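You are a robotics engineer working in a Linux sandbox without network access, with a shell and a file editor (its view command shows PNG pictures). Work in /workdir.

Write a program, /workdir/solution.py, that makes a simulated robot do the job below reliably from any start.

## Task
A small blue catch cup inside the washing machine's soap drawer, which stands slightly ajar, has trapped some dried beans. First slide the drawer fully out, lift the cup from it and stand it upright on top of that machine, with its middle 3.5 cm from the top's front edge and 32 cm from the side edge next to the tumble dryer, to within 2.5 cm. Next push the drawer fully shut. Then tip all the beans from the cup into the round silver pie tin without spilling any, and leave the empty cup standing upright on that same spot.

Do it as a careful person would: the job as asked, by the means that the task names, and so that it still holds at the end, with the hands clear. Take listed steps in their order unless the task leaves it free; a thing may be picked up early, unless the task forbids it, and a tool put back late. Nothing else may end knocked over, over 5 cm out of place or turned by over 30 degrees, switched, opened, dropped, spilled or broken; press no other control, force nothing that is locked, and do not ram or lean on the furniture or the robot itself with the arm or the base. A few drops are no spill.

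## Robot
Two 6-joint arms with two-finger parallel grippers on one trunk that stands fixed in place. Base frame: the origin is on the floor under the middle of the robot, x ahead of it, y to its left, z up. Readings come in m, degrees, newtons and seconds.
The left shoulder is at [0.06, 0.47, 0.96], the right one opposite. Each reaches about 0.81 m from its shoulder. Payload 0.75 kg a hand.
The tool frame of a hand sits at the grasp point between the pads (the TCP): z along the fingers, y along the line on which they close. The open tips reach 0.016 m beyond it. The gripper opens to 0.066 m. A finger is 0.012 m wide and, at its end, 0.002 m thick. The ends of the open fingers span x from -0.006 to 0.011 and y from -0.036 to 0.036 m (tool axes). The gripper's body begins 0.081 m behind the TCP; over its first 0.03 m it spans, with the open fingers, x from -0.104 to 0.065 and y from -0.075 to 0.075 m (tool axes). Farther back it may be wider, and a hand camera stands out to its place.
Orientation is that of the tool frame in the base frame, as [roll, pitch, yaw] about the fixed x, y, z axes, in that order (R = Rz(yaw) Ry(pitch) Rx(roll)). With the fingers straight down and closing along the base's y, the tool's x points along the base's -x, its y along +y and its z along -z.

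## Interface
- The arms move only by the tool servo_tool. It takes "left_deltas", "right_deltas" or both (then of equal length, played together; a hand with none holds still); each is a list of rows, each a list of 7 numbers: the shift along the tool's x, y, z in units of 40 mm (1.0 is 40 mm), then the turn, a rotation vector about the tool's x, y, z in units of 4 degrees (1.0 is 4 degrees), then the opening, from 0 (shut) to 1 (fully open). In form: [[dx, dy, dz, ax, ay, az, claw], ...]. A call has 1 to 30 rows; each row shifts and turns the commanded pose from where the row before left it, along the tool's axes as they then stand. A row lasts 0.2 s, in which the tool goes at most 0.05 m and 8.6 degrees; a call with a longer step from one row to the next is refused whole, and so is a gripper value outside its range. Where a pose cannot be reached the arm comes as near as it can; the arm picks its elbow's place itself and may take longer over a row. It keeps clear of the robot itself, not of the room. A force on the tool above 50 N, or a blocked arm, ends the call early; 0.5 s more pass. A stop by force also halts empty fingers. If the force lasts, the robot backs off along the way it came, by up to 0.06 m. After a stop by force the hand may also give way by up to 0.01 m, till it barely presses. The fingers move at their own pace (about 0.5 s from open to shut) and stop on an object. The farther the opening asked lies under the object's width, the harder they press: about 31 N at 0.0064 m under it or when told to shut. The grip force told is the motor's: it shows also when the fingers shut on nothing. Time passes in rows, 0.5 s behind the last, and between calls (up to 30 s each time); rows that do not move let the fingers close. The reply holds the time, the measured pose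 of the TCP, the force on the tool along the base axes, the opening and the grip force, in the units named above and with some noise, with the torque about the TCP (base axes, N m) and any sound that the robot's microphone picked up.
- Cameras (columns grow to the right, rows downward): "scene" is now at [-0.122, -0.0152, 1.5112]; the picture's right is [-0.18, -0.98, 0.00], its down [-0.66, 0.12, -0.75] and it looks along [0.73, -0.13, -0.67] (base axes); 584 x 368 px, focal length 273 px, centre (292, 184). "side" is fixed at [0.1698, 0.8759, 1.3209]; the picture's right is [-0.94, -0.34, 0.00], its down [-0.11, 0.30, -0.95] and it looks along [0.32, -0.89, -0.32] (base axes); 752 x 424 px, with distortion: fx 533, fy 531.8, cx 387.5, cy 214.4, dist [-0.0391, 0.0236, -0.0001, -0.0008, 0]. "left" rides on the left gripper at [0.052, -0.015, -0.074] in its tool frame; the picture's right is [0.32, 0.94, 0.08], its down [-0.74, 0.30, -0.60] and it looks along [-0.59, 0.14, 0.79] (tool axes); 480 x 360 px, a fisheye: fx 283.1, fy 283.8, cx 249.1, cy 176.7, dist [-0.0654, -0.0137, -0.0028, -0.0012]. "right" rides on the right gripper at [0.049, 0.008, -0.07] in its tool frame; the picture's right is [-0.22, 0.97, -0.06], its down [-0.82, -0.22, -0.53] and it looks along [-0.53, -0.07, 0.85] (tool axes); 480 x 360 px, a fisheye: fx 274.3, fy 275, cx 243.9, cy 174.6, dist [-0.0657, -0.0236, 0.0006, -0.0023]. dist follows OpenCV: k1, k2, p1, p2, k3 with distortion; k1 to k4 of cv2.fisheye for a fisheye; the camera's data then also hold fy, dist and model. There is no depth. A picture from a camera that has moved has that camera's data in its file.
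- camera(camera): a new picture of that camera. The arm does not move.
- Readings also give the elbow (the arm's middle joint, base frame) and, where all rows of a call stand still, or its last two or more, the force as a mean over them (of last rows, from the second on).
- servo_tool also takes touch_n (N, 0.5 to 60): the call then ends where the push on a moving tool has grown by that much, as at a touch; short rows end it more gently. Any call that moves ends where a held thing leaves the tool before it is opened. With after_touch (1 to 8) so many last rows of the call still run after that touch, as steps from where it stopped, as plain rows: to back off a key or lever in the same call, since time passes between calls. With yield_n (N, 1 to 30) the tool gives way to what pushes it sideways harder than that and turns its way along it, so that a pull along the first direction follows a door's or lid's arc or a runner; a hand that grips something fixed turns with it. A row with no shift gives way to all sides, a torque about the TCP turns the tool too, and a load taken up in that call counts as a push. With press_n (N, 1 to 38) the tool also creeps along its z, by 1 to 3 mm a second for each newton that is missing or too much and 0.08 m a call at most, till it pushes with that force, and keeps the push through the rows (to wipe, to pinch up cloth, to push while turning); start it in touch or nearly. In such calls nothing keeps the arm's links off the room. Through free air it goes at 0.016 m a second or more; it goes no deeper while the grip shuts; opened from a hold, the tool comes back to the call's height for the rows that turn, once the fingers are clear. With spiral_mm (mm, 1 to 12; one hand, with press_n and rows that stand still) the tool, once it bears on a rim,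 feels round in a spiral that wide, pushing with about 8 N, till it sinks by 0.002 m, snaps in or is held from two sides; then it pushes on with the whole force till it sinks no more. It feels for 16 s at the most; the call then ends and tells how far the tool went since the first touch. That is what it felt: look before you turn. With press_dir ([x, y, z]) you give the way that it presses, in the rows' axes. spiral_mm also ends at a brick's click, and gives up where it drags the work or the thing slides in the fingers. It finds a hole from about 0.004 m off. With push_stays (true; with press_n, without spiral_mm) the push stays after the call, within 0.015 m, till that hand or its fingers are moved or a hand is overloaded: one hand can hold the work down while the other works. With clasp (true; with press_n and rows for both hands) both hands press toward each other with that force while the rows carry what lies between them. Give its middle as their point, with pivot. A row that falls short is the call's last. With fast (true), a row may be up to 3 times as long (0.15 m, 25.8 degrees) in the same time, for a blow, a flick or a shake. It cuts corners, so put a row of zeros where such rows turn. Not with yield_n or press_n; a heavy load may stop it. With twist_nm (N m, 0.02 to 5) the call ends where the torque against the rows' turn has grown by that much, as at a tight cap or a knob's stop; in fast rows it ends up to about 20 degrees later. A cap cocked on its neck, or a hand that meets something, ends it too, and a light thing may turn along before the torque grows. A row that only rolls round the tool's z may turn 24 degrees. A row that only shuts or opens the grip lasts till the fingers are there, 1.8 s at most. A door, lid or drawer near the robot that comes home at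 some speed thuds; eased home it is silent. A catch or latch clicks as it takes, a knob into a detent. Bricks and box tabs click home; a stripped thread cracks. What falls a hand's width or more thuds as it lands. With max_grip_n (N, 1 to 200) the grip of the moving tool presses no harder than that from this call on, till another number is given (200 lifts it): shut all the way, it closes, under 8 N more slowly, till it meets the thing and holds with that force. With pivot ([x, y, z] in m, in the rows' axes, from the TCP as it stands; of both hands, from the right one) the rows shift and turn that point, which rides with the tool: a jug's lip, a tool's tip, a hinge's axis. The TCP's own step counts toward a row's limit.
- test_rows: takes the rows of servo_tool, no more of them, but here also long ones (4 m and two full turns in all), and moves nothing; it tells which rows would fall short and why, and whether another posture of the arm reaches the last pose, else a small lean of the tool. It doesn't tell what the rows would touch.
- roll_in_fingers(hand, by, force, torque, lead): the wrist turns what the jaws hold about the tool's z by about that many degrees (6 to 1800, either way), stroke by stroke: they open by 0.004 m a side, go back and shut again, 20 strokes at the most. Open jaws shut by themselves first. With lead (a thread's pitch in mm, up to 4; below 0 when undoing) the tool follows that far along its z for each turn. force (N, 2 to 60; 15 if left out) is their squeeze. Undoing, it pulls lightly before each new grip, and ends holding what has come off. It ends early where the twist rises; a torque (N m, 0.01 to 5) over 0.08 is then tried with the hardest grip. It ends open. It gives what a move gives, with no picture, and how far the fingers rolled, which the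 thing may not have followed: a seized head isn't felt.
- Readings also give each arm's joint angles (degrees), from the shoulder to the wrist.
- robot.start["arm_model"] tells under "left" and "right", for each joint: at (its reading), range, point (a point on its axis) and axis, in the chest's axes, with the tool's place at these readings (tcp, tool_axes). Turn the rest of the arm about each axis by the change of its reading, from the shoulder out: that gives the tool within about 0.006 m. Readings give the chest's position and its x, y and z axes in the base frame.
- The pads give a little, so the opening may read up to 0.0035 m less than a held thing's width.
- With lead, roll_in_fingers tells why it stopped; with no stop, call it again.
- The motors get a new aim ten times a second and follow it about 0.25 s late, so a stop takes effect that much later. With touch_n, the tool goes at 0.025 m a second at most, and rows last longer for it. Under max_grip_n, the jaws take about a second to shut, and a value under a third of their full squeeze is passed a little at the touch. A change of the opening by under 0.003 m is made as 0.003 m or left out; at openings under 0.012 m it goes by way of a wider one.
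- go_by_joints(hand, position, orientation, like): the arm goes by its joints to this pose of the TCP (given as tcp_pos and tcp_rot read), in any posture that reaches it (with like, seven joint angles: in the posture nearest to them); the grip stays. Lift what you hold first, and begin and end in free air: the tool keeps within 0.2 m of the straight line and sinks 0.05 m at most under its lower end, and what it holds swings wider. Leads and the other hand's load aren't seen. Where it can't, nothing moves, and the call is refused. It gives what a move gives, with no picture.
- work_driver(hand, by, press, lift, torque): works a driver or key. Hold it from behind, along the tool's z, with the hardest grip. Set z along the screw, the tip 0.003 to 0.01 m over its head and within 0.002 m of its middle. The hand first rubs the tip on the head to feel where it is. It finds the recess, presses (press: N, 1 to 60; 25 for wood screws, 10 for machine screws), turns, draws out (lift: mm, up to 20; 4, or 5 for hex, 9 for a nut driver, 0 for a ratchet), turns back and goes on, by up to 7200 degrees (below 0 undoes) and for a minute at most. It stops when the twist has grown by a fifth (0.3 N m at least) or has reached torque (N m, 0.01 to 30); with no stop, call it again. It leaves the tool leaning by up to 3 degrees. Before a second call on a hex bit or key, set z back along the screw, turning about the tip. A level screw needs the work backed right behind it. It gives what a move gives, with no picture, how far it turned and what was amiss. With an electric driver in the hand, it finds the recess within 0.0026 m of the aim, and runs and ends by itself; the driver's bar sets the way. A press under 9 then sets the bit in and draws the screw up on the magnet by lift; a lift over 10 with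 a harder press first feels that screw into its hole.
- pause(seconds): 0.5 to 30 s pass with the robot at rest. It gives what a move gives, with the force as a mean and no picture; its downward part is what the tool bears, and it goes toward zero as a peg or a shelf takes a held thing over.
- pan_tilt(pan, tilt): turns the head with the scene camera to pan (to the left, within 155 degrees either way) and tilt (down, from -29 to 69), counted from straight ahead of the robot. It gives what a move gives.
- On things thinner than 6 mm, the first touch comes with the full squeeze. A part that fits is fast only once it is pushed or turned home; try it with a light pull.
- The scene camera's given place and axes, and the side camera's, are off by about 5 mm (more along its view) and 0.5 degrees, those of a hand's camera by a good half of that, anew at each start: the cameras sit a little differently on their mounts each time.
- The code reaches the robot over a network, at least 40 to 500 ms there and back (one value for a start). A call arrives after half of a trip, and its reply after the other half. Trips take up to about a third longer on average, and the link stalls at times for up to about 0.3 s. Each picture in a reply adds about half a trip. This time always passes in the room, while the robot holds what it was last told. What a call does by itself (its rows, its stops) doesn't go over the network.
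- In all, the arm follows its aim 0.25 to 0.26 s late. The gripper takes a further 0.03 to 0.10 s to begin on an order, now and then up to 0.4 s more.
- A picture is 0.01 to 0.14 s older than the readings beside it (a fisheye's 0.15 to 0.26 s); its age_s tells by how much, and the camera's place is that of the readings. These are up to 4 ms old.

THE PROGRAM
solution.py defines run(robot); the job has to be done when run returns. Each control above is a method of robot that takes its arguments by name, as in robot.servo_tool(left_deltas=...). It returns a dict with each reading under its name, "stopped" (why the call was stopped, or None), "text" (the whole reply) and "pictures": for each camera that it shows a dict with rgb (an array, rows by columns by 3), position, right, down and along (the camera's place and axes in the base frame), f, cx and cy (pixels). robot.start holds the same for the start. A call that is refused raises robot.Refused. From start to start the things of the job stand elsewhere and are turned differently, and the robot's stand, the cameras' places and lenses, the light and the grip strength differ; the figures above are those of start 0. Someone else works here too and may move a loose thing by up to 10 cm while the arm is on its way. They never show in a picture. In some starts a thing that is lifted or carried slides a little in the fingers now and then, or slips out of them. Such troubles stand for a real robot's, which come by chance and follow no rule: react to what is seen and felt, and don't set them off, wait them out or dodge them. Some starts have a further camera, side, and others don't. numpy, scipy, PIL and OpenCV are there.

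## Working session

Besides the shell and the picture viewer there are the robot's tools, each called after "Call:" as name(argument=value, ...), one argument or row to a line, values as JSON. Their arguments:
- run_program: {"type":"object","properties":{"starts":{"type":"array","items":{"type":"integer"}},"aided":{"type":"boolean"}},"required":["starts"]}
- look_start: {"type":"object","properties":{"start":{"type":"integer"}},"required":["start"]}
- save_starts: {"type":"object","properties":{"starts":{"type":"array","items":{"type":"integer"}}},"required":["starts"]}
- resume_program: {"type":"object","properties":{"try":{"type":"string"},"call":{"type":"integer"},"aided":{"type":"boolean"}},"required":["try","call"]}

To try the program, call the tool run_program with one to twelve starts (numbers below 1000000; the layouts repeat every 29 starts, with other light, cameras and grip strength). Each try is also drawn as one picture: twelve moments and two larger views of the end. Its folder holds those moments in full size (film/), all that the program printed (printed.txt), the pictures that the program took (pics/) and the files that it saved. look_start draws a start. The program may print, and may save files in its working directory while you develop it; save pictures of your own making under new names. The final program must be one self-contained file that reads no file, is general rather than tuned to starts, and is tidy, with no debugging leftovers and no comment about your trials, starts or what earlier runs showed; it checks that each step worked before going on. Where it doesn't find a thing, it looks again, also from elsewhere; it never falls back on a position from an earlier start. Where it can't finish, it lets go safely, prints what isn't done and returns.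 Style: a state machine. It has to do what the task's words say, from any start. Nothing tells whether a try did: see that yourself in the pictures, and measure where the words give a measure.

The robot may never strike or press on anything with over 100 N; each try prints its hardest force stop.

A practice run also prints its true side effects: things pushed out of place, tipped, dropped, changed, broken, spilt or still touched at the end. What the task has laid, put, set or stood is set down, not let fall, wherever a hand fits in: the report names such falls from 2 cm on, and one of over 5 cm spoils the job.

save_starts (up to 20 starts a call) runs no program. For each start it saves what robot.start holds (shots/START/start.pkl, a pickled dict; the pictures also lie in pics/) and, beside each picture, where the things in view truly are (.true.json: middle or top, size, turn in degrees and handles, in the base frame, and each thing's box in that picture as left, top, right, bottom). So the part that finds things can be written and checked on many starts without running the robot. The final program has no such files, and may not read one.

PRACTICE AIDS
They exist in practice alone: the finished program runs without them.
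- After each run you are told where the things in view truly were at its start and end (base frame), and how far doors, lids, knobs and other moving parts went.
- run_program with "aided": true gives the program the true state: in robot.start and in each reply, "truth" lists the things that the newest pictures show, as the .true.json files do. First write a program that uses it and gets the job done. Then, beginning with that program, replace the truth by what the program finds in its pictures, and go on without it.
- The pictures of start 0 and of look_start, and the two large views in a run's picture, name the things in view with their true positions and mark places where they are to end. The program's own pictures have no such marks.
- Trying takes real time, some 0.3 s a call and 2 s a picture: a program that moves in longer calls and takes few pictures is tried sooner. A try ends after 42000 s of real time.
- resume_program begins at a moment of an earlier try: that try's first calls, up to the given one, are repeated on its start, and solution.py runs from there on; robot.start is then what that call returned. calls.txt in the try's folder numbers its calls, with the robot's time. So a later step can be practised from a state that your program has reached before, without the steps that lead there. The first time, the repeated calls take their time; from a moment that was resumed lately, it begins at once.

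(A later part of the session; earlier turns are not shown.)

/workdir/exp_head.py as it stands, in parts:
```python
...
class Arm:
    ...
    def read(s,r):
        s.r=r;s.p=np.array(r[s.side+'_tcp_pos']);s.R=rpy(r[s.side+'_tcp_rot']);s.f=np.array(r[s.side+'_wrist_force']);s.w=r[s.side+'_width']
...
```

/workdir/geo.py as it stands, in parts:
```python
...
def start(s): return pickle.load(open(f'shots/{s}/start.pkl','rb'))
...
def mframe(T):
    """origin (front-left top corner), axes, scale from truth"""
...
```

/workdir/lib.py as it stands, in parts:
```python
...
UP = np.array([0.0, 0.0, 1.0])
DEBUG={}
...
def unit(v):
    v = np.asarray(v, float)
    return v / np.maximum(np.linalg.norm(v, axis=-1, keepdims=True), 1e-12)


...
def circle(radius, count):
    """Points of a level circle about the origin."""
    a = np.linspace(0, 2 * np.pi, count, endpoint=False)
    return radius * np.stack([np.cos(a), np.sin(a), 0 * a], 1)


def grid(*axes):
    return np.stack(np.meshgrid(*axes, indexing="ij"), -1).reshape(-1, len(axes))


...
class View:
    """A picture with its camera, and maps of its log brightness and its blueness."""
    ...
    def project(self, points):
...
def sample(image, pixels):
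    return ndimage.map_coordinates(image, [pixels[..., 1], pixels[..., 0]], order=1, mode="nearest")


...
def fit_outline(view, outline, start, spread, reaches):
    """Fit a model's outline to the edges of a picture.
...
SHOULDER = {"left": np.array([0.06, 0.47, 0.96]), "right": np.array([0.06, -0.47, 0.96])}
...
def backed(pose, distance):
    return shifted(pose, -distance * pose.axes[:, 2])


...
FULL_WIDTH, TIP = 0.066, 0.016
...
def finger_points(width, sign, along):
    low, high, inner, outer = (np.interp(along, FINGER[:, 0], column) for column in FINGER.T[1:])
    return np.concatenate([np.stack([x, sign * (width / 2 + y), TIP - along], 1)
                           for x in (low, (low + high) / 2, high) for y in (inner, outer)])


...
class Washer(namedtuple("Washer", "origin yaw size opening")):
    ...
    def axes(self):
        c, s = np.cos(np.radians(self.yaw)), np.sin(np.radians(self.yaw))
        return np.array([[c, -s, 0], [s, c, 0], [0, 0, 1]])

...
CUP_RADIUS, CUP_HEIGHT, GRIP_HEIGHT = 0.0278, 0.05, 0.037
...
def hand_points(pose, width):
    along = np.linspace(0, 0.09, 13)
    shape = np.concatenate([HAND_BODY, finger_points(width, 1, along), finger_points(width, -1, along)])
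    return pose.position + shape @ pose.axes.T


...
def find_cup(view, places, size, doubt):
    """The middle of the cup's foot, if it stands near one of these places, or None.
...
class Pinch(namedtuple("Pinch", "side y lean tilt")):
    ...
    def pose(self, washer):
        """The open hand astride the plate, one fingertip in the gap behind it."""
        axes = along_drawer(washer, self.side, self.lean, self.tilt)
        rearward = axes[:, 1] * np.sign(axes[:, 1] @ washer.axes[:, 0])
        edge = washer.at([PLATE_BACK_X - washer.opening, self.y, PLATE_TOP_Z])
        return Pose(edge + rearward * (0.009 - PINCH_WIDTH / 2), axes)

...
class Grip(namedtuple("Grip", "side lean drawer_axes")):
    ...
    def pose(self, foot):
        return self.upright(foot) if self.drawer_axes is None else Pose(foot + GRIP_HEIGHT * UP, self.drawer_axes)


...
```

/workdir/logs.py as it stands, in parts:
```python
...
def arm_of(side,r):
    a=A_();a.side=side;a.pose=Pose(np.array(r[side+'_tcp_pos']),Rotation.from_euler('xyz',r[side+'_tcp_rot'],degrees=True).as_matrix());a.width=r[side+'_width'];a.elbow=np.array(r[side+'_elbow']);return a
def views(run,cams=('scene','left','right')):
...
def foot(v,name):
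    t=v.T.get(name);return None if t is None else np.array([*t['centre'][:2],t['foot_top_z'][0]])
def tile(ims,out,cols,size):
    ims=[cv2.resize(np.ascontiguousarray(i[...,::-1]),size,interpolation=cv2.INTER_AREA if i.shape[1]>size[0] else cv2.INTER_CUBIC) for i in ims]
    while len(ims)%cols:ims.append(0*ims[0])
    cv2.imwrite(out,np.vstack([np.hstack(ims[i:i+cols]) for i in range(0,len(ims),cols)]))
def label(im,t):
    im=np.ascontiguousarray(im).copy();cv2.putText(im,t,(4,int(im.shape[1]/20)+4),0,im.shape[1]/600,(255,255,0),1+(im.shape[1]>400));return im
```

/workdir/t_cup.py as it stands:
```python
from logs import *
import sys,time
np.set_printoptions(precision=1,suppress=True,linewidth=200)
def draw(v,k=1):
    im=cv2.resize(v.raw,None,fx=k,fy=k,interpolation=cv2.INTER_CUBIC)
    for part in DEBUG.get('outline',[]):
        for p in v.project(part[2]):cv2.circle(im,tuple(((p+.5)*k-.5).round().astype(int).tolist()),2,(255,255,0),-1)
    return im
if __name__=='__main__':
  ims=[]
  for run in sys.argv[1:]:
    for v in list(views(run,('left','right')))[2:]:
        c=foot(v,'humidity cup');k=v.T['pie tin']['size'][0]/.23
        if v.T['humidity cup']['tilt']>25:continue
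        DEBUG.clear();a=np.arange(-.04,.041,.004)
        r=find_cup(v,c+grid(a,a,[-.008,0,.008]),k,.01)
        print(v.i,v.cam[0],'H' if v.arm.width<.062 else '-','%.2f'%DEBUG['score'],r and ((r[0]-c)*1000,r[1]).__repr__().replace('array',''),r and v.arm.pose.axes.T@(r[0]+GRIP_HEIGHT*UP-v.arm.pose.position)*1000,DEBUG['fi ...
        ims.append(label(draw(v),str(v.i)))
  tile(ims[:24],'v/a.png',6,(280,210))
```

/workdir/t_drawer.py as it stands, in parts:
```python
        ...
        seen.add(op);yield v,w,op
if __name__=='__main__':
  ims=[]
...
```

```bash
cd /workdir && python - <<'E'
from logs import *
import geo
np.set_printoptions(precision=3,suppress=True,linewidth=200)
for run,a,b in(('013_start27',82,113),('013_start2',93,107),('011_start1',0,0)):
  L=pickle.load(open(f'runs/{run}/log.pkl','rb'))
  T={}
  for i,(n,kw,r) in enumerate(L,1):
    for t in r.get('truth') or []:T[t['name']]=t
    if a<=i<=b and 'left_tcp_pos' in r:
        o,R,k=geo.mframe(T);s=kw.get('hand') or ('left' if 'left_deltas' in kw else 'right')
        A=arm_of(s,r);P=(hand_points(A.pose,A.width)-o)@R/k
        tip=(backed(A.pose,-TIP).position-o)@R/k
        print(i,s[0],kw.get('press_n'),'now',T['washing machine soap drawer']['now'],'seen' if any('soap' in t['name'] for t in r.get('truth') or []) else '', 'tip',tip,'foremost near top',P[(P[:,2]>-.03)&(P[:,2]<0.003),0].max().round(3) if ((P[:,2]>-.03)&(P[:,2]<0.003)).any() else '',r.get('heard',''))
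E
```

```text
83 r None now 0.1999 seen tip [ 0.079 -0.598  0.281] foremost near top  
84 r None now 0.1999 seen tip [-0.244 -0.182  0.141] foremost near top  
85 r None now 0.1999 seen tip [-0.253 -0.173  0.007] foremost near top  
86 r None now 0.1999 seen tip [-0.249 -0.172 -0.063] foremost near top -0.234 
87 r None now 0.0408 seen tip [-0.048 -0.172 -0.066] foremost near top -0.038 
88 r 14 now 0.017 seen tip [-0.024 -0.172 -0.067] foremost near top -0.014 
89 r 14 now 0.0082 seen tip [-0.016 -0.171 -0.065] foremost near top -0.005 
90 r 14 now 0.0082 seen tip [-0.016 -0.17  -0.065] foremost near top -0.005 
91 r 24 now 0.0082 seen tip [-0.018 -0.168 -0.064] foremost near top -0.005 
92 r 36 now 0.0082 seen tip [-0.023 -0.164 -0.063] foremost near top -0.009 
93 r None now 0.0082 seen tip [-0.027 -0.161 -0.059] foremost near top -0.01 
94 r None now 0.0031 seen tip [-0.004 -0.195 -0.014] foremost near top 0.003 
95 r None now 0.0031 seen tip [-0.004 -0.196 -0.004] foremost near top 0.001 
96 r None now 0.0031 seen tip [-0.01  -0.195 -0.003] foremost near top 0.001 
97 r None now 0.0031 seen tip [-0.025 -0.229  0.064] foremost near top  
98 r None now 0.0031 seen tip [-0.032 -0.247  0.166] foremost near top  
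99 r None now 0.0031 seen tip [ 0.08  -0.597  0.28 ] foremost near top  
101 l None now 0.0031 seen tip [-0.577  0.075  0.285] foremost near top  
102 l None now 0.0031 seen tip [-0.078 -0.108  0.13 ] foremost near top  
103 l None now 0.0031 seen tip [-0.048 -0.115  0.004] foremost near top -0.052 
104 l None now 0.0031 seen tip [-0.046 -0.11  -0.062] foremost near top -0.049 
105 l None now 0.0031 seen tip [-0.043 -0.11  -0.072] foremost near top -0.057 
106 l 14 now 0.0022 seen tip [-0.014 -0.112 -0.047] foremost near top -0.017 
107 l 14 now -0.0 seen tip [-0.012 -0.113 -0.047] foremost near top -0.014 click
108 l None now -0.0 seen tip [-0.048 -0.112 -0.02 ] foremost near top -0.044 
109 l None now -0.0 seen tip [-0.09  -0.112  0.045] foremost near top  
110 l None now -0.0 seen tip [-0.119 -0.113  0.163] foremost near top  
111 l None now -0.0 seen tip [-0.577  0.075  0.284] foremost near top  
94 l None now 0.2038 seen tip [-0.184  0.151  0.274] foremost near top  
95 l None now 0.2038 seen tip [-0.243 -0.117  0.155] foremost near top  
96 l None now 0.2038 seen tip [-0.244 -0.118  0.018] foremost near top  
97 l None now 0.2038 seen tip [-0.243 -0.118 -0.054] foremost near top -0.226 
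98 l None now 0.0211 seen tip [-0.038 -0.12  -0.055] foremost near top -0.039 
99 l 14 now 0.0028 seen tip [-0.019 -0.12  -0.055] foremost near top -0.02 
100 l 14 now -0.0 seen tip [-0.016 -0.121 -0.055] foremost near top -0.017 click
101 l 14 now -0.0 seen tip [-0.016 -0.121 -0.055] foremost near top -0.017 
102 l None now -0.0 seen tip [-0.051 -0.123 -0.036] foremost near top -0.048 
103 l None now -0.0 seen tip [-0.081 -0.124  0.027] foremost near top  
104 l None now -0.0 seen tip [-0.1   -0.122  0.162] foremost near top  
105 l None now -0.0 seen tip [-0.184  0.151  0.271] foremost near top  
```

View /workdir/runs/013_start27/film.png

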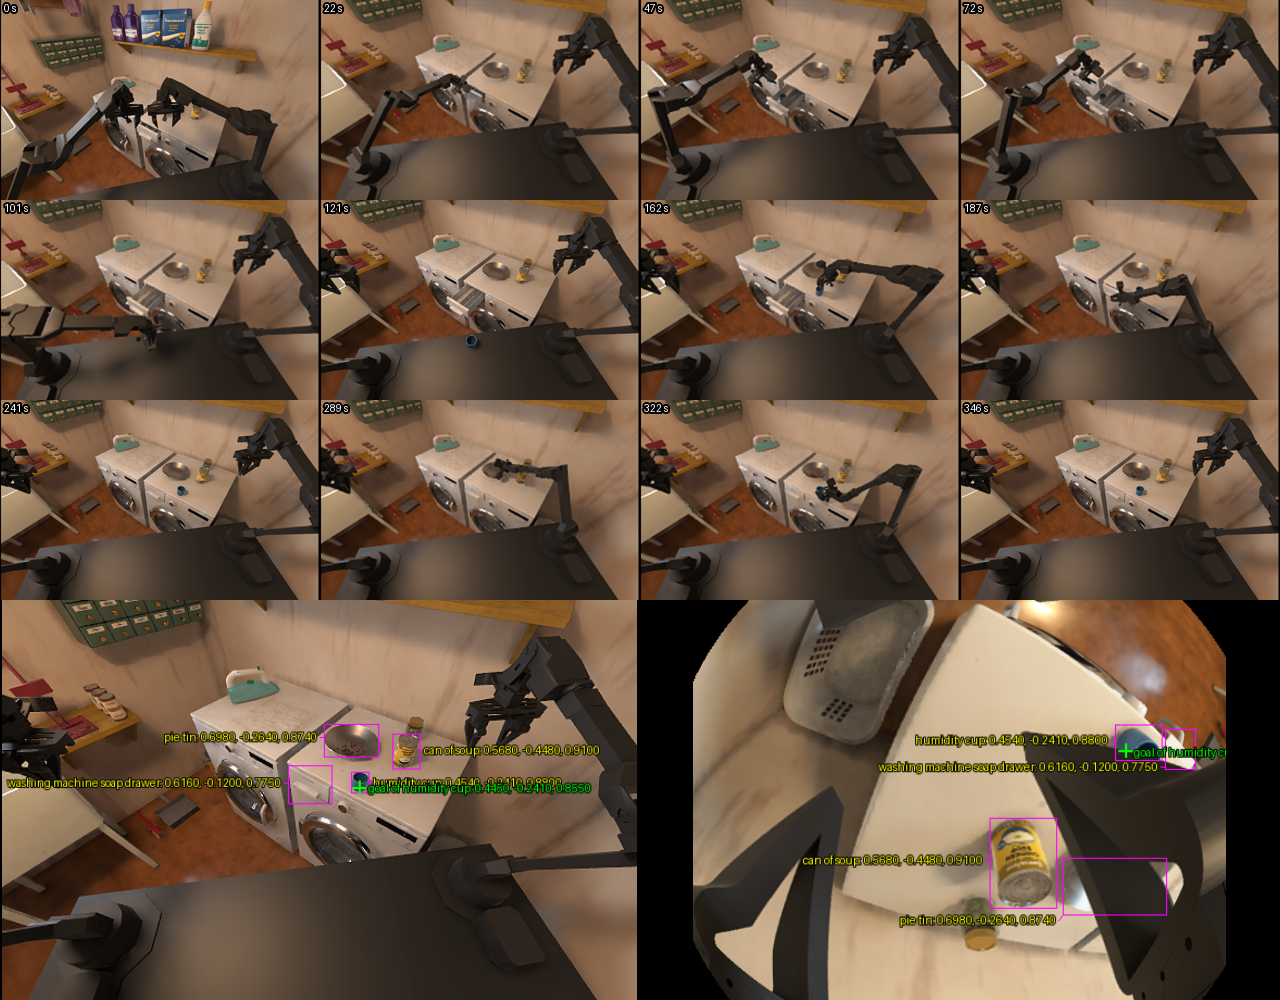

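```bash
cd /workdir
python trace.py 013_start27 26 48; python - <<'E'
from logs import *
from t_cup import draw
np.set_printoptions(precision=1,suppress=True,linewidth=200)
N=pickle.load(open('runs/013_start27/notes.pkl','rb'))
ims=[]
for v in views('013_start27',('left',)):
    if not 27<v.i<48:continue
    m=[n for n in N if n[0]==v.i and n[1]=='cup_from_hand']
    c=foot(v,'humidity cup');k=m[0][5][2]
    a=np.arange(-.036,.037,.003);DEBUG.clear()
    r=find_cup(v,c+grid(a,a,[-.012,-.006,0,.006,.012]),k,.01)
    print(v.i,(r-c)*1000,v.arm.pose.axes.T@(r+GRIP_HEIGHT*UP-v.arm.pose.position)*1000,DEBUG['fit'].values[3:],DEBUG['fit'].support,m[0][2])
    ims.append(label(draw(v),str(v.i)))
tile(ims,'v/a.png',3,(480,360))
E
```

```text
    26 look_for_cup 510 35 742
    27 look_for_tin 698 -252 852
    27 choose_carry (Grip(side='left', lean=5, drawer_axes=array([[ 0.71107958, 
28 l s3 t53 p 284 470 1156 q 0 -22 94 0 109 0 F 10 -1 8 w66 cup 521 35 771 0  
29 l g0 t55 p 472 83 996 q -41 38 46 -5 86 93 F -19 16 -5 w66 cup 521 35 771 0  
30 l s8 t58 p 501 54 874 q -41 50 47 -6 71 95 F -1 2 4 w66 cup 521 35 771 0  
    31 cup_from_hand 510 35 742
32 l s8 t62 p 508 38 825 q -42 58 42 -6 69 95 F -24 22 1 w66 cup 521 35 771 0  
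    33 cup_from_hand 510 35 742
34 l s7 t65 p 521 25 803 q -42 64 35 -6 68 95 F -20 18 13 w66 cup 528 28 778 21  
35 l s3 t66 p 521 25 803 q -42 64 35 -6 68 95 F -16 15 12 w66 cup 528 27 778 21  
36 l s11 t69 p 515 39 866 q -42 55 39 -6 72 96 F 25 -23 -2 w66 cup 522 35 771 0  
37 l s7 t72 p 486 71 1001 q -41 41 40 -6 85 94 F -3 2 -8 w66 cup 522 35 771 0  
38 l g0 t74 p 285 469 1156 q 0 -22 93 0 109 0 F 10 -1 8 w66 cup 522 35 771 0  
    38 let_go 510 35 742
    39 look_for_cup 511 34 742
    40 look_for_tin 698 -252 852
    40 choose_carry (Grip(side='left', lean=10, drawer_axes=array([[ 0.71592719,
41 l s3 t77 p 285 469 1156 q 0 -22 94 0 109 0 F 11 -1 8 w66 cup 522 35 771 0  
42 l g0 t80 p 479 87 997 q -39 40 43 -11 88 96 F -21 17 -6 w66 cup 522 35 771 0  
43 l s8 t82 p 507 60 874 q -39 52 45 -11 74 99 F -21 17 1 w66 cup 522 35 771 0  
    44 cup_from_hand 511 34 742
45 l s8 t85 p 513 40 828 q -40 60 38 -12 72 99 F -23 19 2 w66 cup 522 35 771 0  
    46 cup_from_hand 511 34 742
47 l s7 t88 p 516 32 784 q -40 67 33 -12 71 100 F -22 20 4 w66 cup 522 35 771 0  
48 l s3 t91 p 517 30 783 q -40 67 32 -12 71 100 F 13 -10 10 w58 cup 523 33 771 0  
31 [-8.7 -6.3  1.6] [-1.8  7.6 93.6] [-3.6  2.6] [1.  0.9 1. ] array([0.51216493, 0.02823557, 0.74709976])
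33 [-6.9 -4.   0.9] [ 3.4  0.8 42.5] [-3.8  2.7] [1.  1.  1.  0.2 0.1 0. ] array([0.51411132, 0.03098472, 0.74687563])
44 [-7.5 -7.4  3.2] [-1.9  9.9 92.9] [-4.2  2.2] [1.  0.8 1.  0.2 0.2 0. ] array([0.514558  , 0.02759234, 0.74926144])
46 [-5.9 -4.4  2.5] [ 3.1  0.3 43.9] [-3.8  2.2] [1.  0.7 1.  0.1 0.1 0. ] array([0.51617774, 0.03066305, 0.74856018])
```

View /workdir/v/a.png

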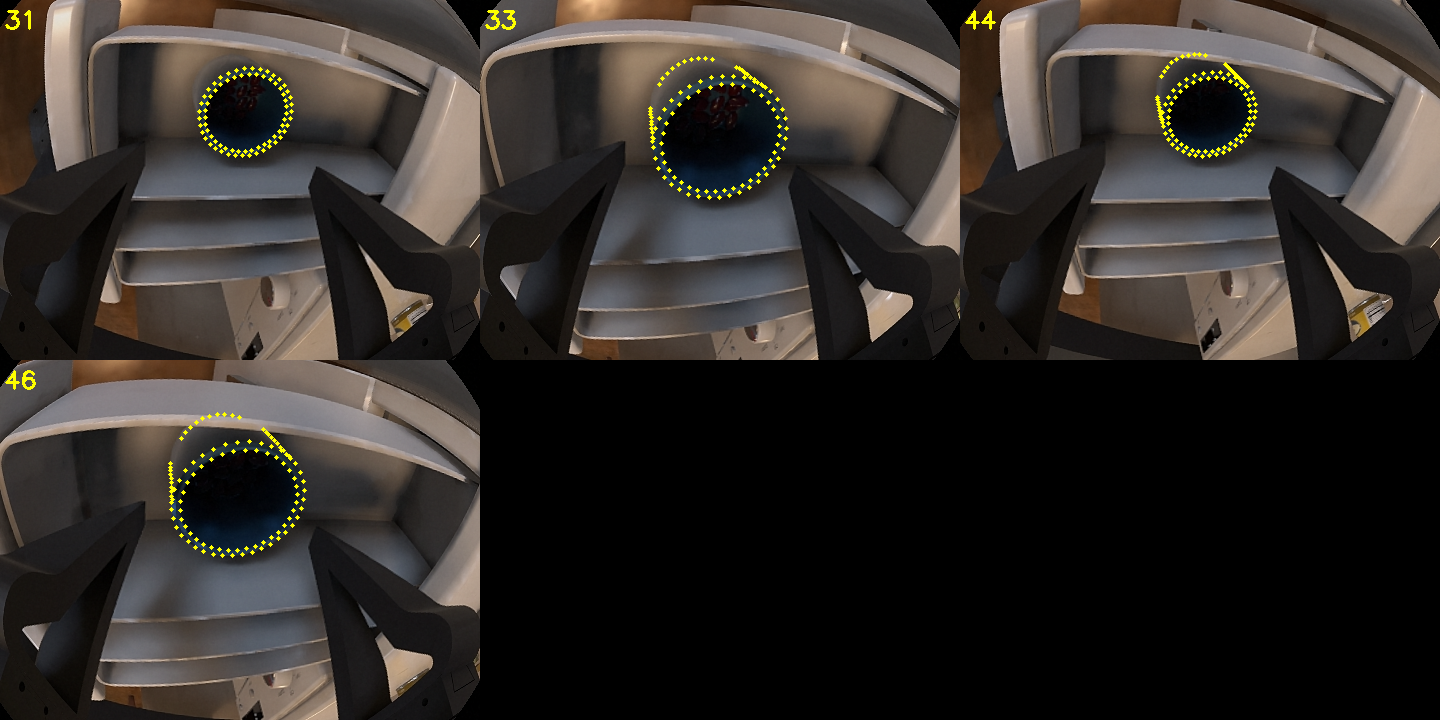

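```bash
cd /workdir && cat > t_fing.py <<'E'
from logs import *
import sys
ims=[]
for run in ('013_start27','013_start2','013_start4','012_start8','012_start16','011_start10'):
    for v in views(run,('left','right')):
        if v.arm.width>.065 and v.arm.pose.position[2]<.86:
            k=3;im=cv2.resize((255*(v.raw/255.)**.6).astype(np.uint8),None,fx=k,fy=k,interpolation=cv2.INTER_CUBIC)
            for s in(-1,1):
                P=v.arm.pose.position+finger_points(v.arm.width,s,np.array([0,.015,.03,.045]))@v.arm.pose.axes.T
                for j,p in enumerate(v.project(P)):cv2.circle(im,tuple(((p+.5)*k-.5).round().astype(int).tolist()),3,[(255,255,0),(255,0,0)][(j//4)%2],-1)
            c=(v.project(v.arm.pose.position)*k).astype(int)
            ims.append(label(im[max(c[1]-200,0):c[1]+250,max(c[0]-450,0):c[0]+450],run+v.cam));print(run,v.cam,(v.arm.pose.axes.T@(v.position-v.arm.pose.position)).round(4));break
tile(ims,'v/a.png',2,(720,360))
E
python t_fing.py
```

```text
013_start27 left [ 0.0503 -0.0133 -0.0695]
013_start2 left [ 0.0465 -0.0067 -0.0705]
013_start4 left [ 0.0544 -0.0089 -0.0743]
012_start8 right [ 0.0486  0.0087 -0.0717]
012_start16 left [ 0.0538 -0.0138 -0.0747]
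011_start10 right [ 0.048   0.0113 -0.0699]
```

View /workdir/v/a.png

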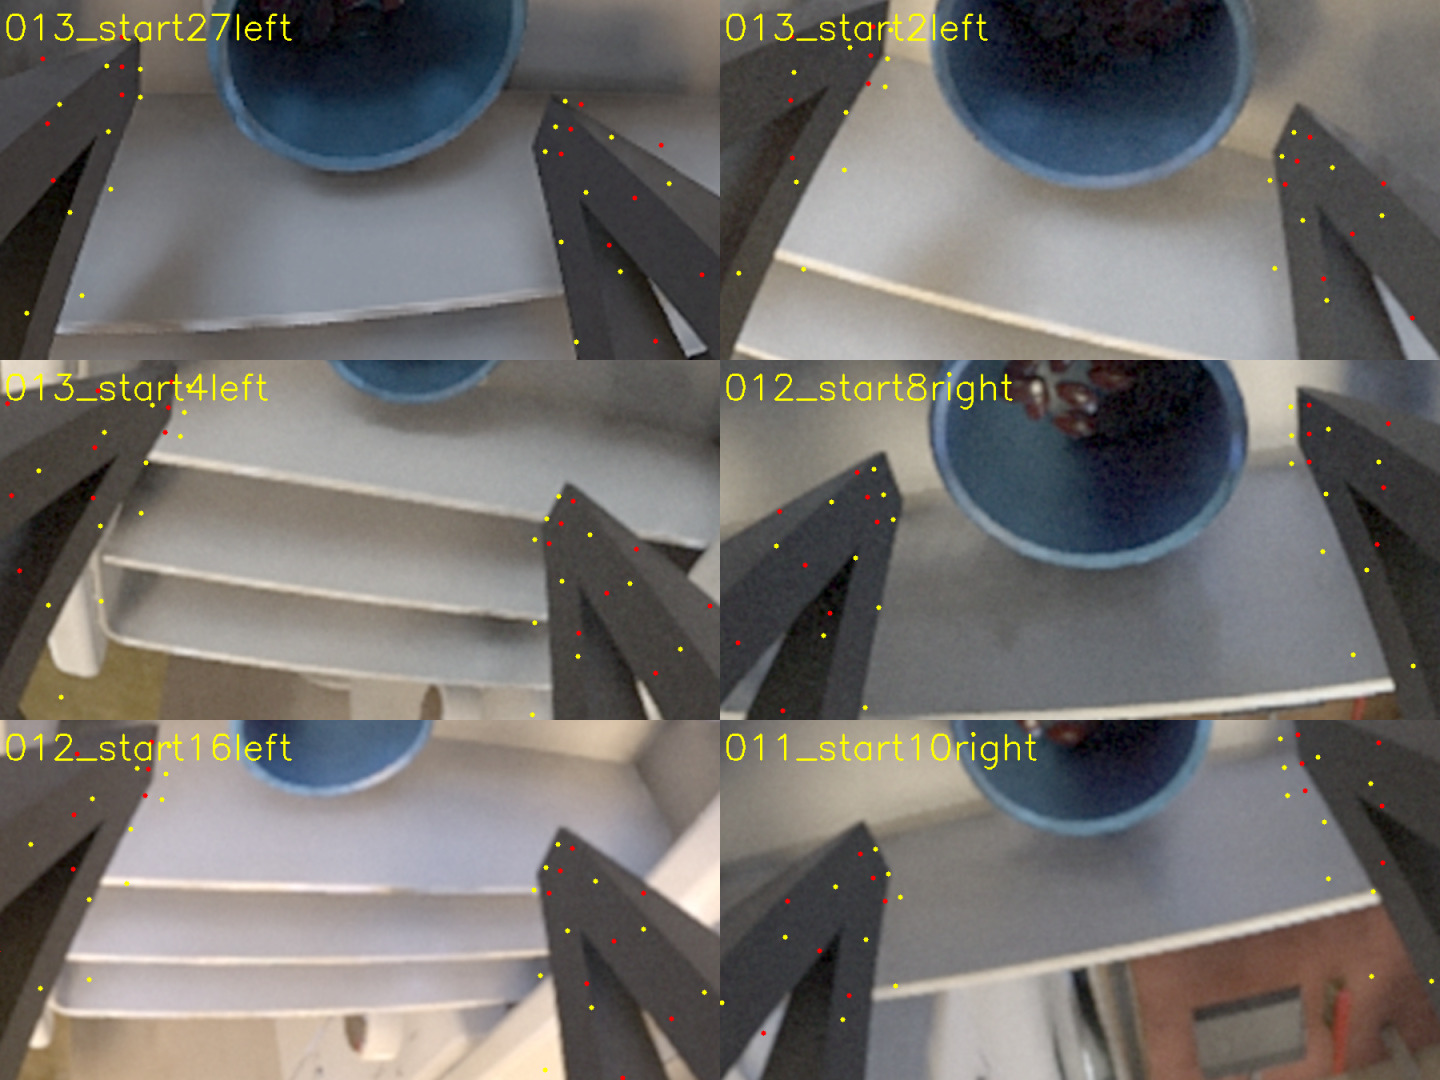

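```bash
cd /workdir && cat > t_fing2.py <<'E'
from logs import *
import geo
np.set_printoptions(precision=2,suppress=True,linewidth=200)
def cases():
    for s in range(40):
        st=geo.start(s)
        for c in SHOULDER:
            v=View(st['pictures'][c]);v.raw=st['pictures'][c]['rgb'];v.name=f'{s}{c[0]}';yield v,arm_of(c,st)
C=list(cases())
def edges(g,width):
    lo,hi,slo,shi,y0,ys=g;out=[]
    a=np.linspace(.002,.028,12)
    for s in(-1,1):
        for x,al,inw in((lo+slo*a,a,[1,s*.3,0]),(hi+shi*a,a,[0,s,0]),(np.linspace(lo+.002,hi-.002,5),np.zeros(5),[0,s,0])):
            p=np.stack([x,s*(width/2+y0+ys*al),TIP-al],1);out.append((p,p+.001*np.array(inw)))
    return out
def fit(v,arm,g,free=0):
    def outline(q):
        return [(v.light,.15,*(arm.pose.position+(p+q[:3])@arm.pose.axes.T for p in e)) for e in edges(q[3:],arm.width)]
    f=fit_outline(v,outline,[0,0,0,*g],[.003]*3+list(np.array([.001,.001,.05,.05,.0005,.03])*max(free,1e-3)),[10,6,3,2]);return f,outline(f.values)
if __name__=='__main__':
  g=np.array([-.005,.005,-.42,.244,0,.067])
  for it in range(8):
    F=[fit(v,a,g,1)[0] for v,a in C];G=np.array([f.values for f in F if f.support.mean()>.75])
    m=np.median(G,0);g=m[3:].copy();g[:2]+=m[0];print(len(G),m[:3]*1000,g*1000,G[:,:3].std(0)*1000)
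  ims=[];R=[]
  for v,a in C:
    f,o=fit(v,a,g);R.append([*f.values[:3]*1000,f.support.mean()])
    k=2;im=cv2.resize((255*(v.raw/255.)**.6).astype(np.uint8),None,fx=k,fy=k,interpolation=cv2.INTER_CUBIC)
    for part in o:
        for p in v.project(part[2]):cv2.circle(im,tuple(((p+.5)*k-.5).round().astype(int).tolist()),2,(255,255,0),-1)
    c=(v.project(a.pose.position)*k).astype(int)
    ims.append((f.support.mean(),label(im[max(c[1]-160,0):c[1]+190,max(c[0]-350,0):c[0]+350],v.name+' %.2f'%f.support.mean())))
  R=np.array(R);print(np.sort(R[:,3]));print(R[R[:,3]>.7,:3].std(0),np.abs(R[R[:,3]>.7,:3]).max(0))
  ims.sort(key=lambda x:x[0]);tile([i[1] for i in ims[::7]],'v/a.png',3,(480,240))
E
python t_fing2.py
```

```text
11 [ 3.46 -0.27  0.16] [  -1.23    8.48 -359.09  212.55    0.12   92.  ] [1.86 1.49 1.71]
13 [ 0.06 -0.28  0.99] [  -1.22    8.61 -354.67  210.6     0.1    94.28] [1.93 1.89 1.62]
13 [ 0.02 -0.28  0.95] [  -1.2     8.64 -354.17  210.08    0.09   94.49] [1.93 1.89 1.62]
13 [ 0.01 -0.29  0.92] [  -1.19    8.66 -354.3   209.93    0.08   94.58] [1.93 1.89 1.62]
13 [ 0.01 -0.29  0.89] [  -1.17    8.67 -354.46  209.8     0.07   94.68] [1.92 1.9  1.62]
13 [ 0.01 -0.29  0.87] [  -1.16    8.68 -354.62  209.67    0.06   94.77] [1.92 1.9  1.62]
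13 [ 0.01 -0.3   0.85] [  -1.15    8.69 -354.75  209.58    0.05   94.85] [1.92 1.9  1.62]
13 [ 0.   -0.3   0.84] [  -1.14    8.7  -354.85  209.52    0.04   94.94] [1.92 1.9  1.62]
[0.32 0.32 0.35 0.36 0.36 0.37 0.55 0.57 0.59 0.6  0.6  0.6  0.61 0.61 0.62 0.62 0.62 0.62 0.63 0.63 0.63 0.63 0.63 0.63 0.64 0.64 0.64 0.65 0.65 0.65 0.65 0.65 0.65 0.65 0.65 0.66 0.67 0.67 0.67
 0.67 0.67 0.67 0.67 0.67 0.67 0.67 0.67 0.67 0.67 0.67 0.67 0.67 0.67 0.67 0.68 0.68 0.68 0.68 0.69 0.69 0.71 0.71 0.72 0.74 0.74 0.74 0.76 0.76 0.77 0.78 0.78 0.79 0.79 0.81 0.81 0.81 0.82 0.82
 0.85 0.89]
[2.36 1.93 2.73] [4.96 3.65 5.75]
```

View /workdir/v/a.png

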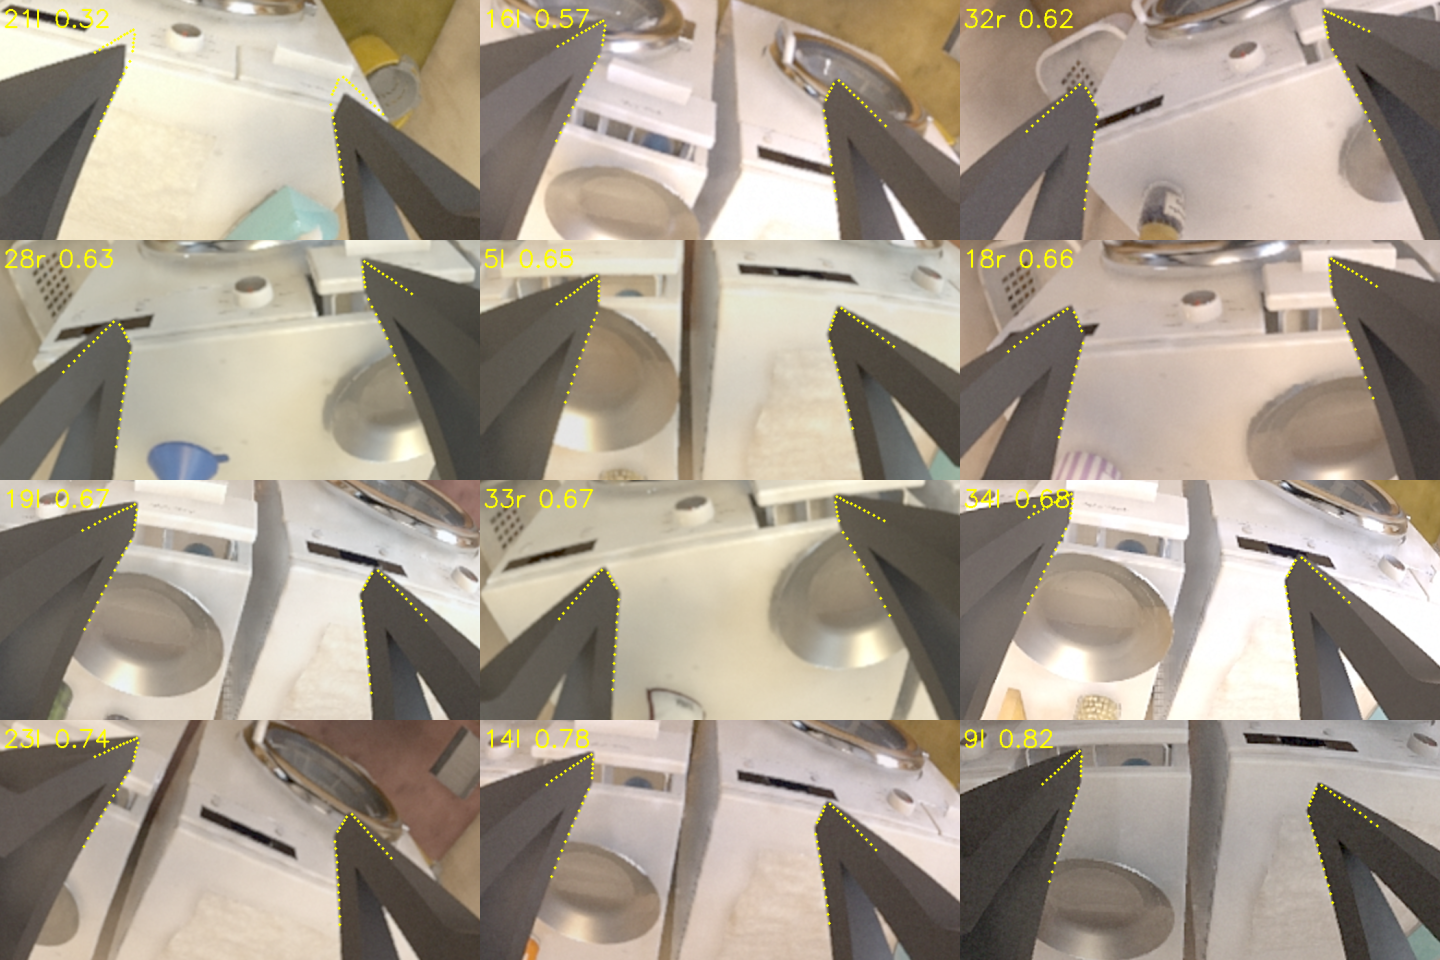

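```bash
cd /workdir && python - <<'E'
s=open('t_fing2.py').read()
s=s.replace("lo,hi,slo,shi,y0,ys=g;","lo,hi,slo,shi,y0,ys,yo=g;")
s=s.replace("for x,al,inw in((lo+slo*a,a,[1,s*.3,0]),(hi+shi*a,a,[0,s,0]),(np.linspace(lo+.002,hi-.002,5),np.zeros(5),[0,s,0])):","for x,al,inw,yy in((lo+slo*a,a,[1,s*.3,0],yo),(hi+shi*a,a,[0,s,0],ys),(np.linspace(lo+.002,hi-.002,5),np.zeros(5),[0,s,0],0)):").replace("y0+ys*al","y0+yy*al")
s=s.replace("[.001,.001,.05,.05,.0005,.03]","[.001,.001,.05,.05,.0005,.03,.1]").replace("g=np.array([-.005,.005,-.42,.244,0,.067])","g=np.array([-.0015,.0085,-.42,.21,0,.09,.4])")
open('t_fing2.py','w').write(s)
E
python t_fing2.py
```

```text
8 [0.58 0.38 0.05] [  -0.8     9.07 -388.09  213.68    0.02   90.59  109.51] [1.63 1.6  1.36]
12 [-0.43  0.39  0.5 ] [  -1.21    8.56 -365.41  213.27   -0.01   90.34   96.74] [1.69 1.98 1.58]
15 [-0.14 -0.31  0.77] [  -1.36    8.45 -359.43  214.28   -0.1    90.71   92.57] [1.84 1.85 1.68]
14 [ 0.21 -0.25  0.58] [  -1.11    8.65 -357.27  213.02   -0.11   90.61   94.29] [1.89 1.89 1.61]
14 [ 0.02 -0.24  0.53] [  -1.08    8.68 -356.56  212.65   -0.13   90.65   93.92] [1.89 1.9  1.61]
15 [-0.12 -0.35  0.51] [  -1.21    8.59 -354.81  212.95   -0.19   90.81   92.  ] [1.84 1.86 1.68]
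15 [ 0.05 -0.36  0.38] [  -1.13    8.65 -355.1   212.91   -0.24   90.88   92.14] [1.83 1.86 1.68]
14 [ 0.17 -0.78  0.26] [  -0.97    8.84 -352.79  211.91   -0.23   91.18   92.11] [1.86 1.87 1.7 ]
[0.29 0.32 0.33 0.33 0.35 0.36 0.36 0.37 0.45 0.55 0.57 0.59 0.6  0.6  0.6  0.61 0.62 0.62 0.62 0.63 0.63 0.63 0.63 0.63 0.64 0.64 0.64 0.64 0.64 0.65 0.65 0.65 0.65 0.65 0.65 0.66 0.66 0.67 0.67
 0.67 0.67 0.67 0.67 0.67 0.67 0.67 0.67 0.67 0.67 0.67 0.67 0.67 0.67 0.67 0.68 0.68 0.69 0.69 0.69 0.69 0.69 0.71 0.72 0.72 0.74 0.75 0.75 0.76 0.77 0.78 0.78 0.79 0.79 0.81 0.81 0.81 0.82 0.82
 0.85 0.89]
[2.31 1.95 2.67] [4.66 3.73 5.05]
```

View /workdir/v/a.png

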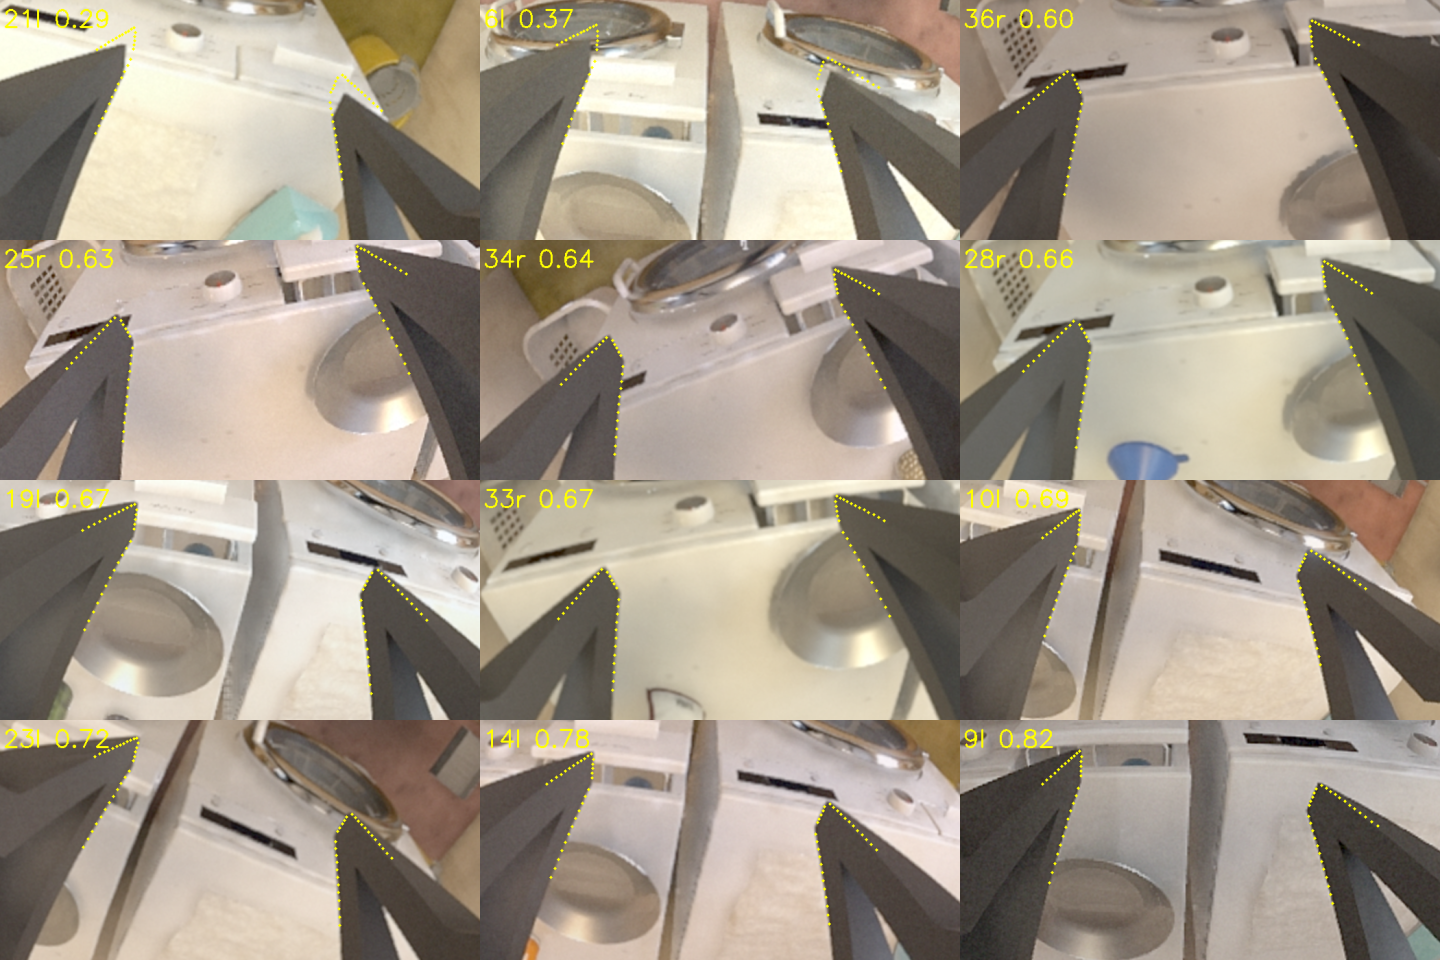

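```bash
cd /workdir && python - <<'E'
s=open('t_fing2.py').read()
s=s.replace("    f=fit_outline(v,outline,[0,0,0,*g],","""    st=np.arange(-.006,.0061,.001);sh=grid(st,st,[-.003,0,.003])
    P,Q=(np.concatenate(e) for e in zip(*edges(g,arm.width)))
    e,b=(v.project(arm.pose.position+(p+sh[:,None])@arm.pose.axes.T) for p in(P,Q))
    ac=3*unit(b-e);sc=np.clip(sample(v.light,e-ac)-sample(v.light,e+ac),0,.6).mean(1)
    f=fit_outline(v,outline,[*sh[sc.argmax()],*g],""").replace("[10,6,3,2]","[4,3,2]").replace("(v.light,.15,","(v.light,.25,")
s=s.replace("  for it in range(8):","""  sl=np.arange(-1.2,-.3,.1);sc=[np.mean([fit(v,a,[-.0012,.0086,x,.213,0,.09,.47])[0].support.mean() for v,a in C[:20]]) for x in sl];print(sl,np.array(sc))
  g=np.array([-.0012,.0086,sl[np.argmax(sc)],.213,0,.09,.47])
  for it in range(5):""").replace(".03,.1]",".03,.0001]")
open('t_fing2.py','w').write(s)
E
python t_fing2.py
```

```text
[-1.2 -1.1 -1.  -0.9 -0.8 -0.7 -0.6 -0.5 -0.4] [0.37 0.33 0.4  0.46 0.39 0.31 0.3  0.3  0.29]
numpy/_core/fromnumeric.py:3860: RuntimeWarning: Mean of empty slice.
  return _methods._mean(a, axis=axis, dtype=dtype,
numpy/_core/_methods.py:144: RuntimeWarning: invalid value encountered in scalar divide
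  ret = ret.dtype.type(ret / rcount)
Traceback (most recent call last):
  File "/workdir/t_fing2.py", line 31, in <module>
    m=np.median(G,0);g=m[3:].copy();g[:2]+=m[0];print(len(G),m[:3]*1000,g*1000,G[:,:3].std(0)*1000)
                       ~^^^^
IndexError: invalid index to scalar variable.
```

View /workdir/v/a.png

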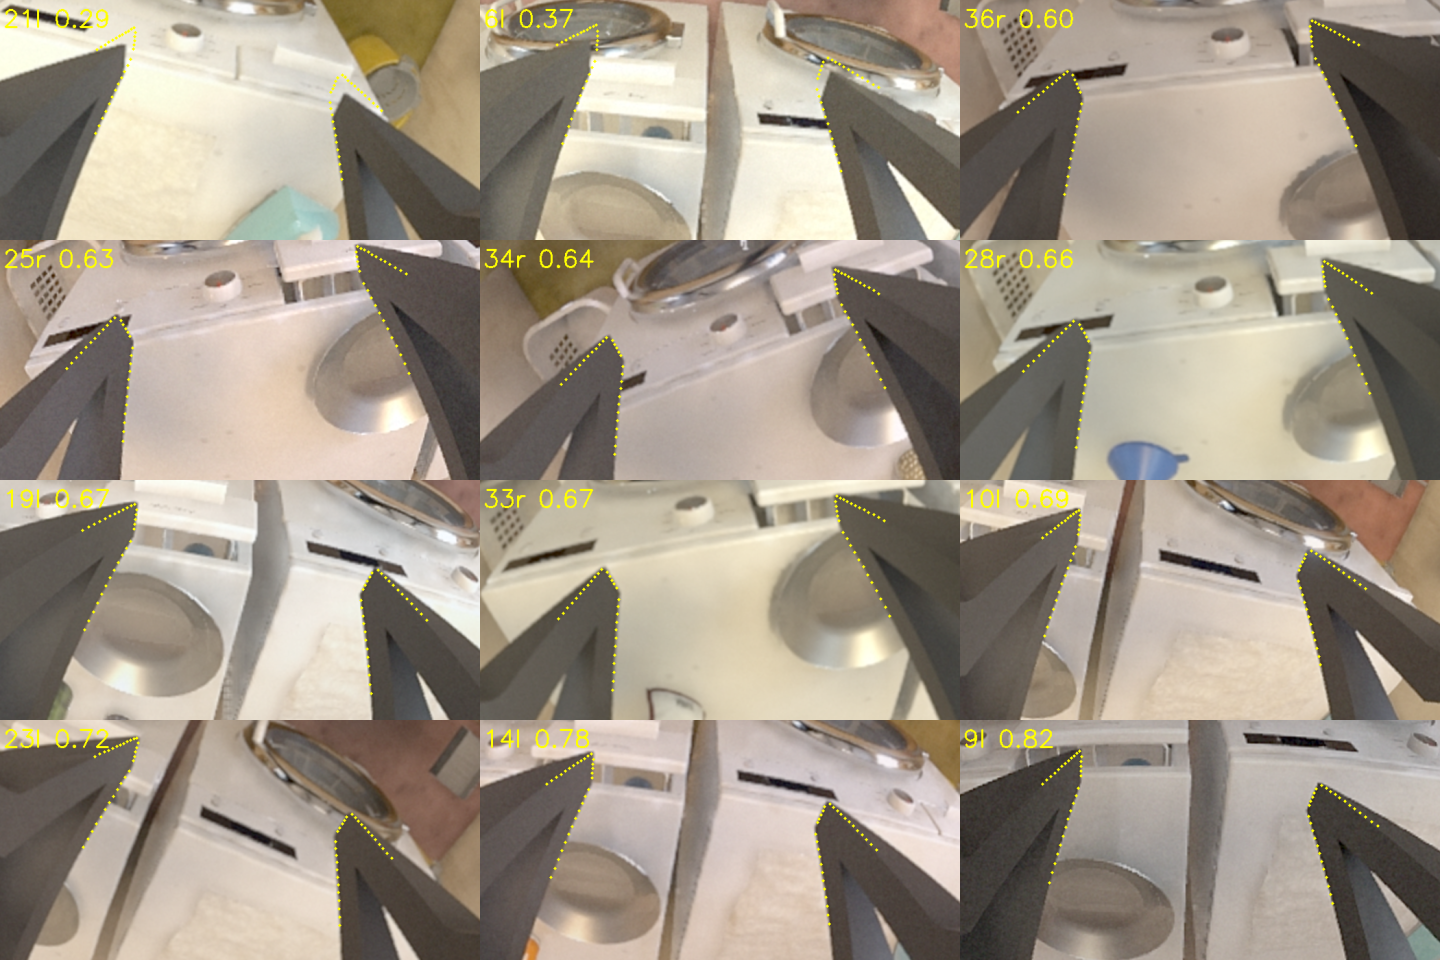

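```bash
cd /workdir && python - <<'E'
s=open('t_fing2.py').read()
s=s.replace("[1,s*.3,0],yo),(hi+shi*a,a,[0,s,0],ys)","[1,s*.3,0],ys),(hi+shi*a,a,[-1,0,0],yo)")
i=s.index("  sl=np.arange");j=s.index("  for it in range(5)")
s=s[:i]+"""  sl=np.arange(0,.45,.05);sc=[np.mean([fit(v,a,[-.0012,.0086,-.355,x,0,.092,.47])[0].support.mean() for v,a in C[:20]]) for x in sl];print(sl,np.array(sc))
  g=np.array([-.0012,.0086,-.355,sl[np.argmax(sc)],0,.092,.47])
"""+s[j:]
s=s.replace(".03,.0001]",".03,.1]")
open('t_fing2.py','w').write(s)
E
python t_fing2.py
```

```text
[0.   0.05 0.1  0.15 0.2  0.25 0.3  0.35 0.4 ] [0.64 0.6  0.57 0.75 0.95 0.8  0.68 0.59 0.63]
78 [ 0.81  0.09 -0.48] [  -0.56    9.58 -345.28  173.77    0.03   90.11  526.06] [2.51 2.03 2.79]
78 [-0.07  0.06 -0.43] [  -0.66    9.55 -343.36  163.09    0.04   89.82  545.41] [2.5  2.03 2.78]
78 [-0.02  0.06 -0.4 ] [  -0.69    9.53 -342.5   161.21    0.07   89.35  551.5 ] [2.51 2.02 2.8 ]
77 [-0.08  0.14 -0.43] [  -0.77    9.46 -342.75  160.71    0.1    89.45  552.76] [2.5  2.01 2.82]
78 [ 0.01  0.03 -0.27] [  -0.76    9.47 -342.35  159.68    0.12   89.43  554.13] [2.51 2.01 2.8 ]
[0.45 0.65 0.79 0.8  0.81 0.82 0.82 0.84 0.84 0.86 0.88 0.89 0.89 0.91 0.92 0.92 0.92 0.92 0.92 0.93 0.93 0.93 0.93 0.93 0.93 0.94 0.94 0.94 0.94 0.94 0.94 0.94 0.94 0.94 0.94 0.94 0.94 0.94 0.94
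 0.94 0.94 0.95 0.95 0.95 0.95 0.96 0.96 0.96 0.96 0.96 0.96 0.97 0.97 0.97 0.97 0.97 0.97 0.97 0.97 0.97 0.97 0.97 0.99 0.99 0.99 0.99 0.99 0.99 1.   1.   1.   1.   1.   1.   1.   1.   1.   1.
 1.   1.  ]
[2.55 2.01 2.89] [6.38 5.77 6.88]
```

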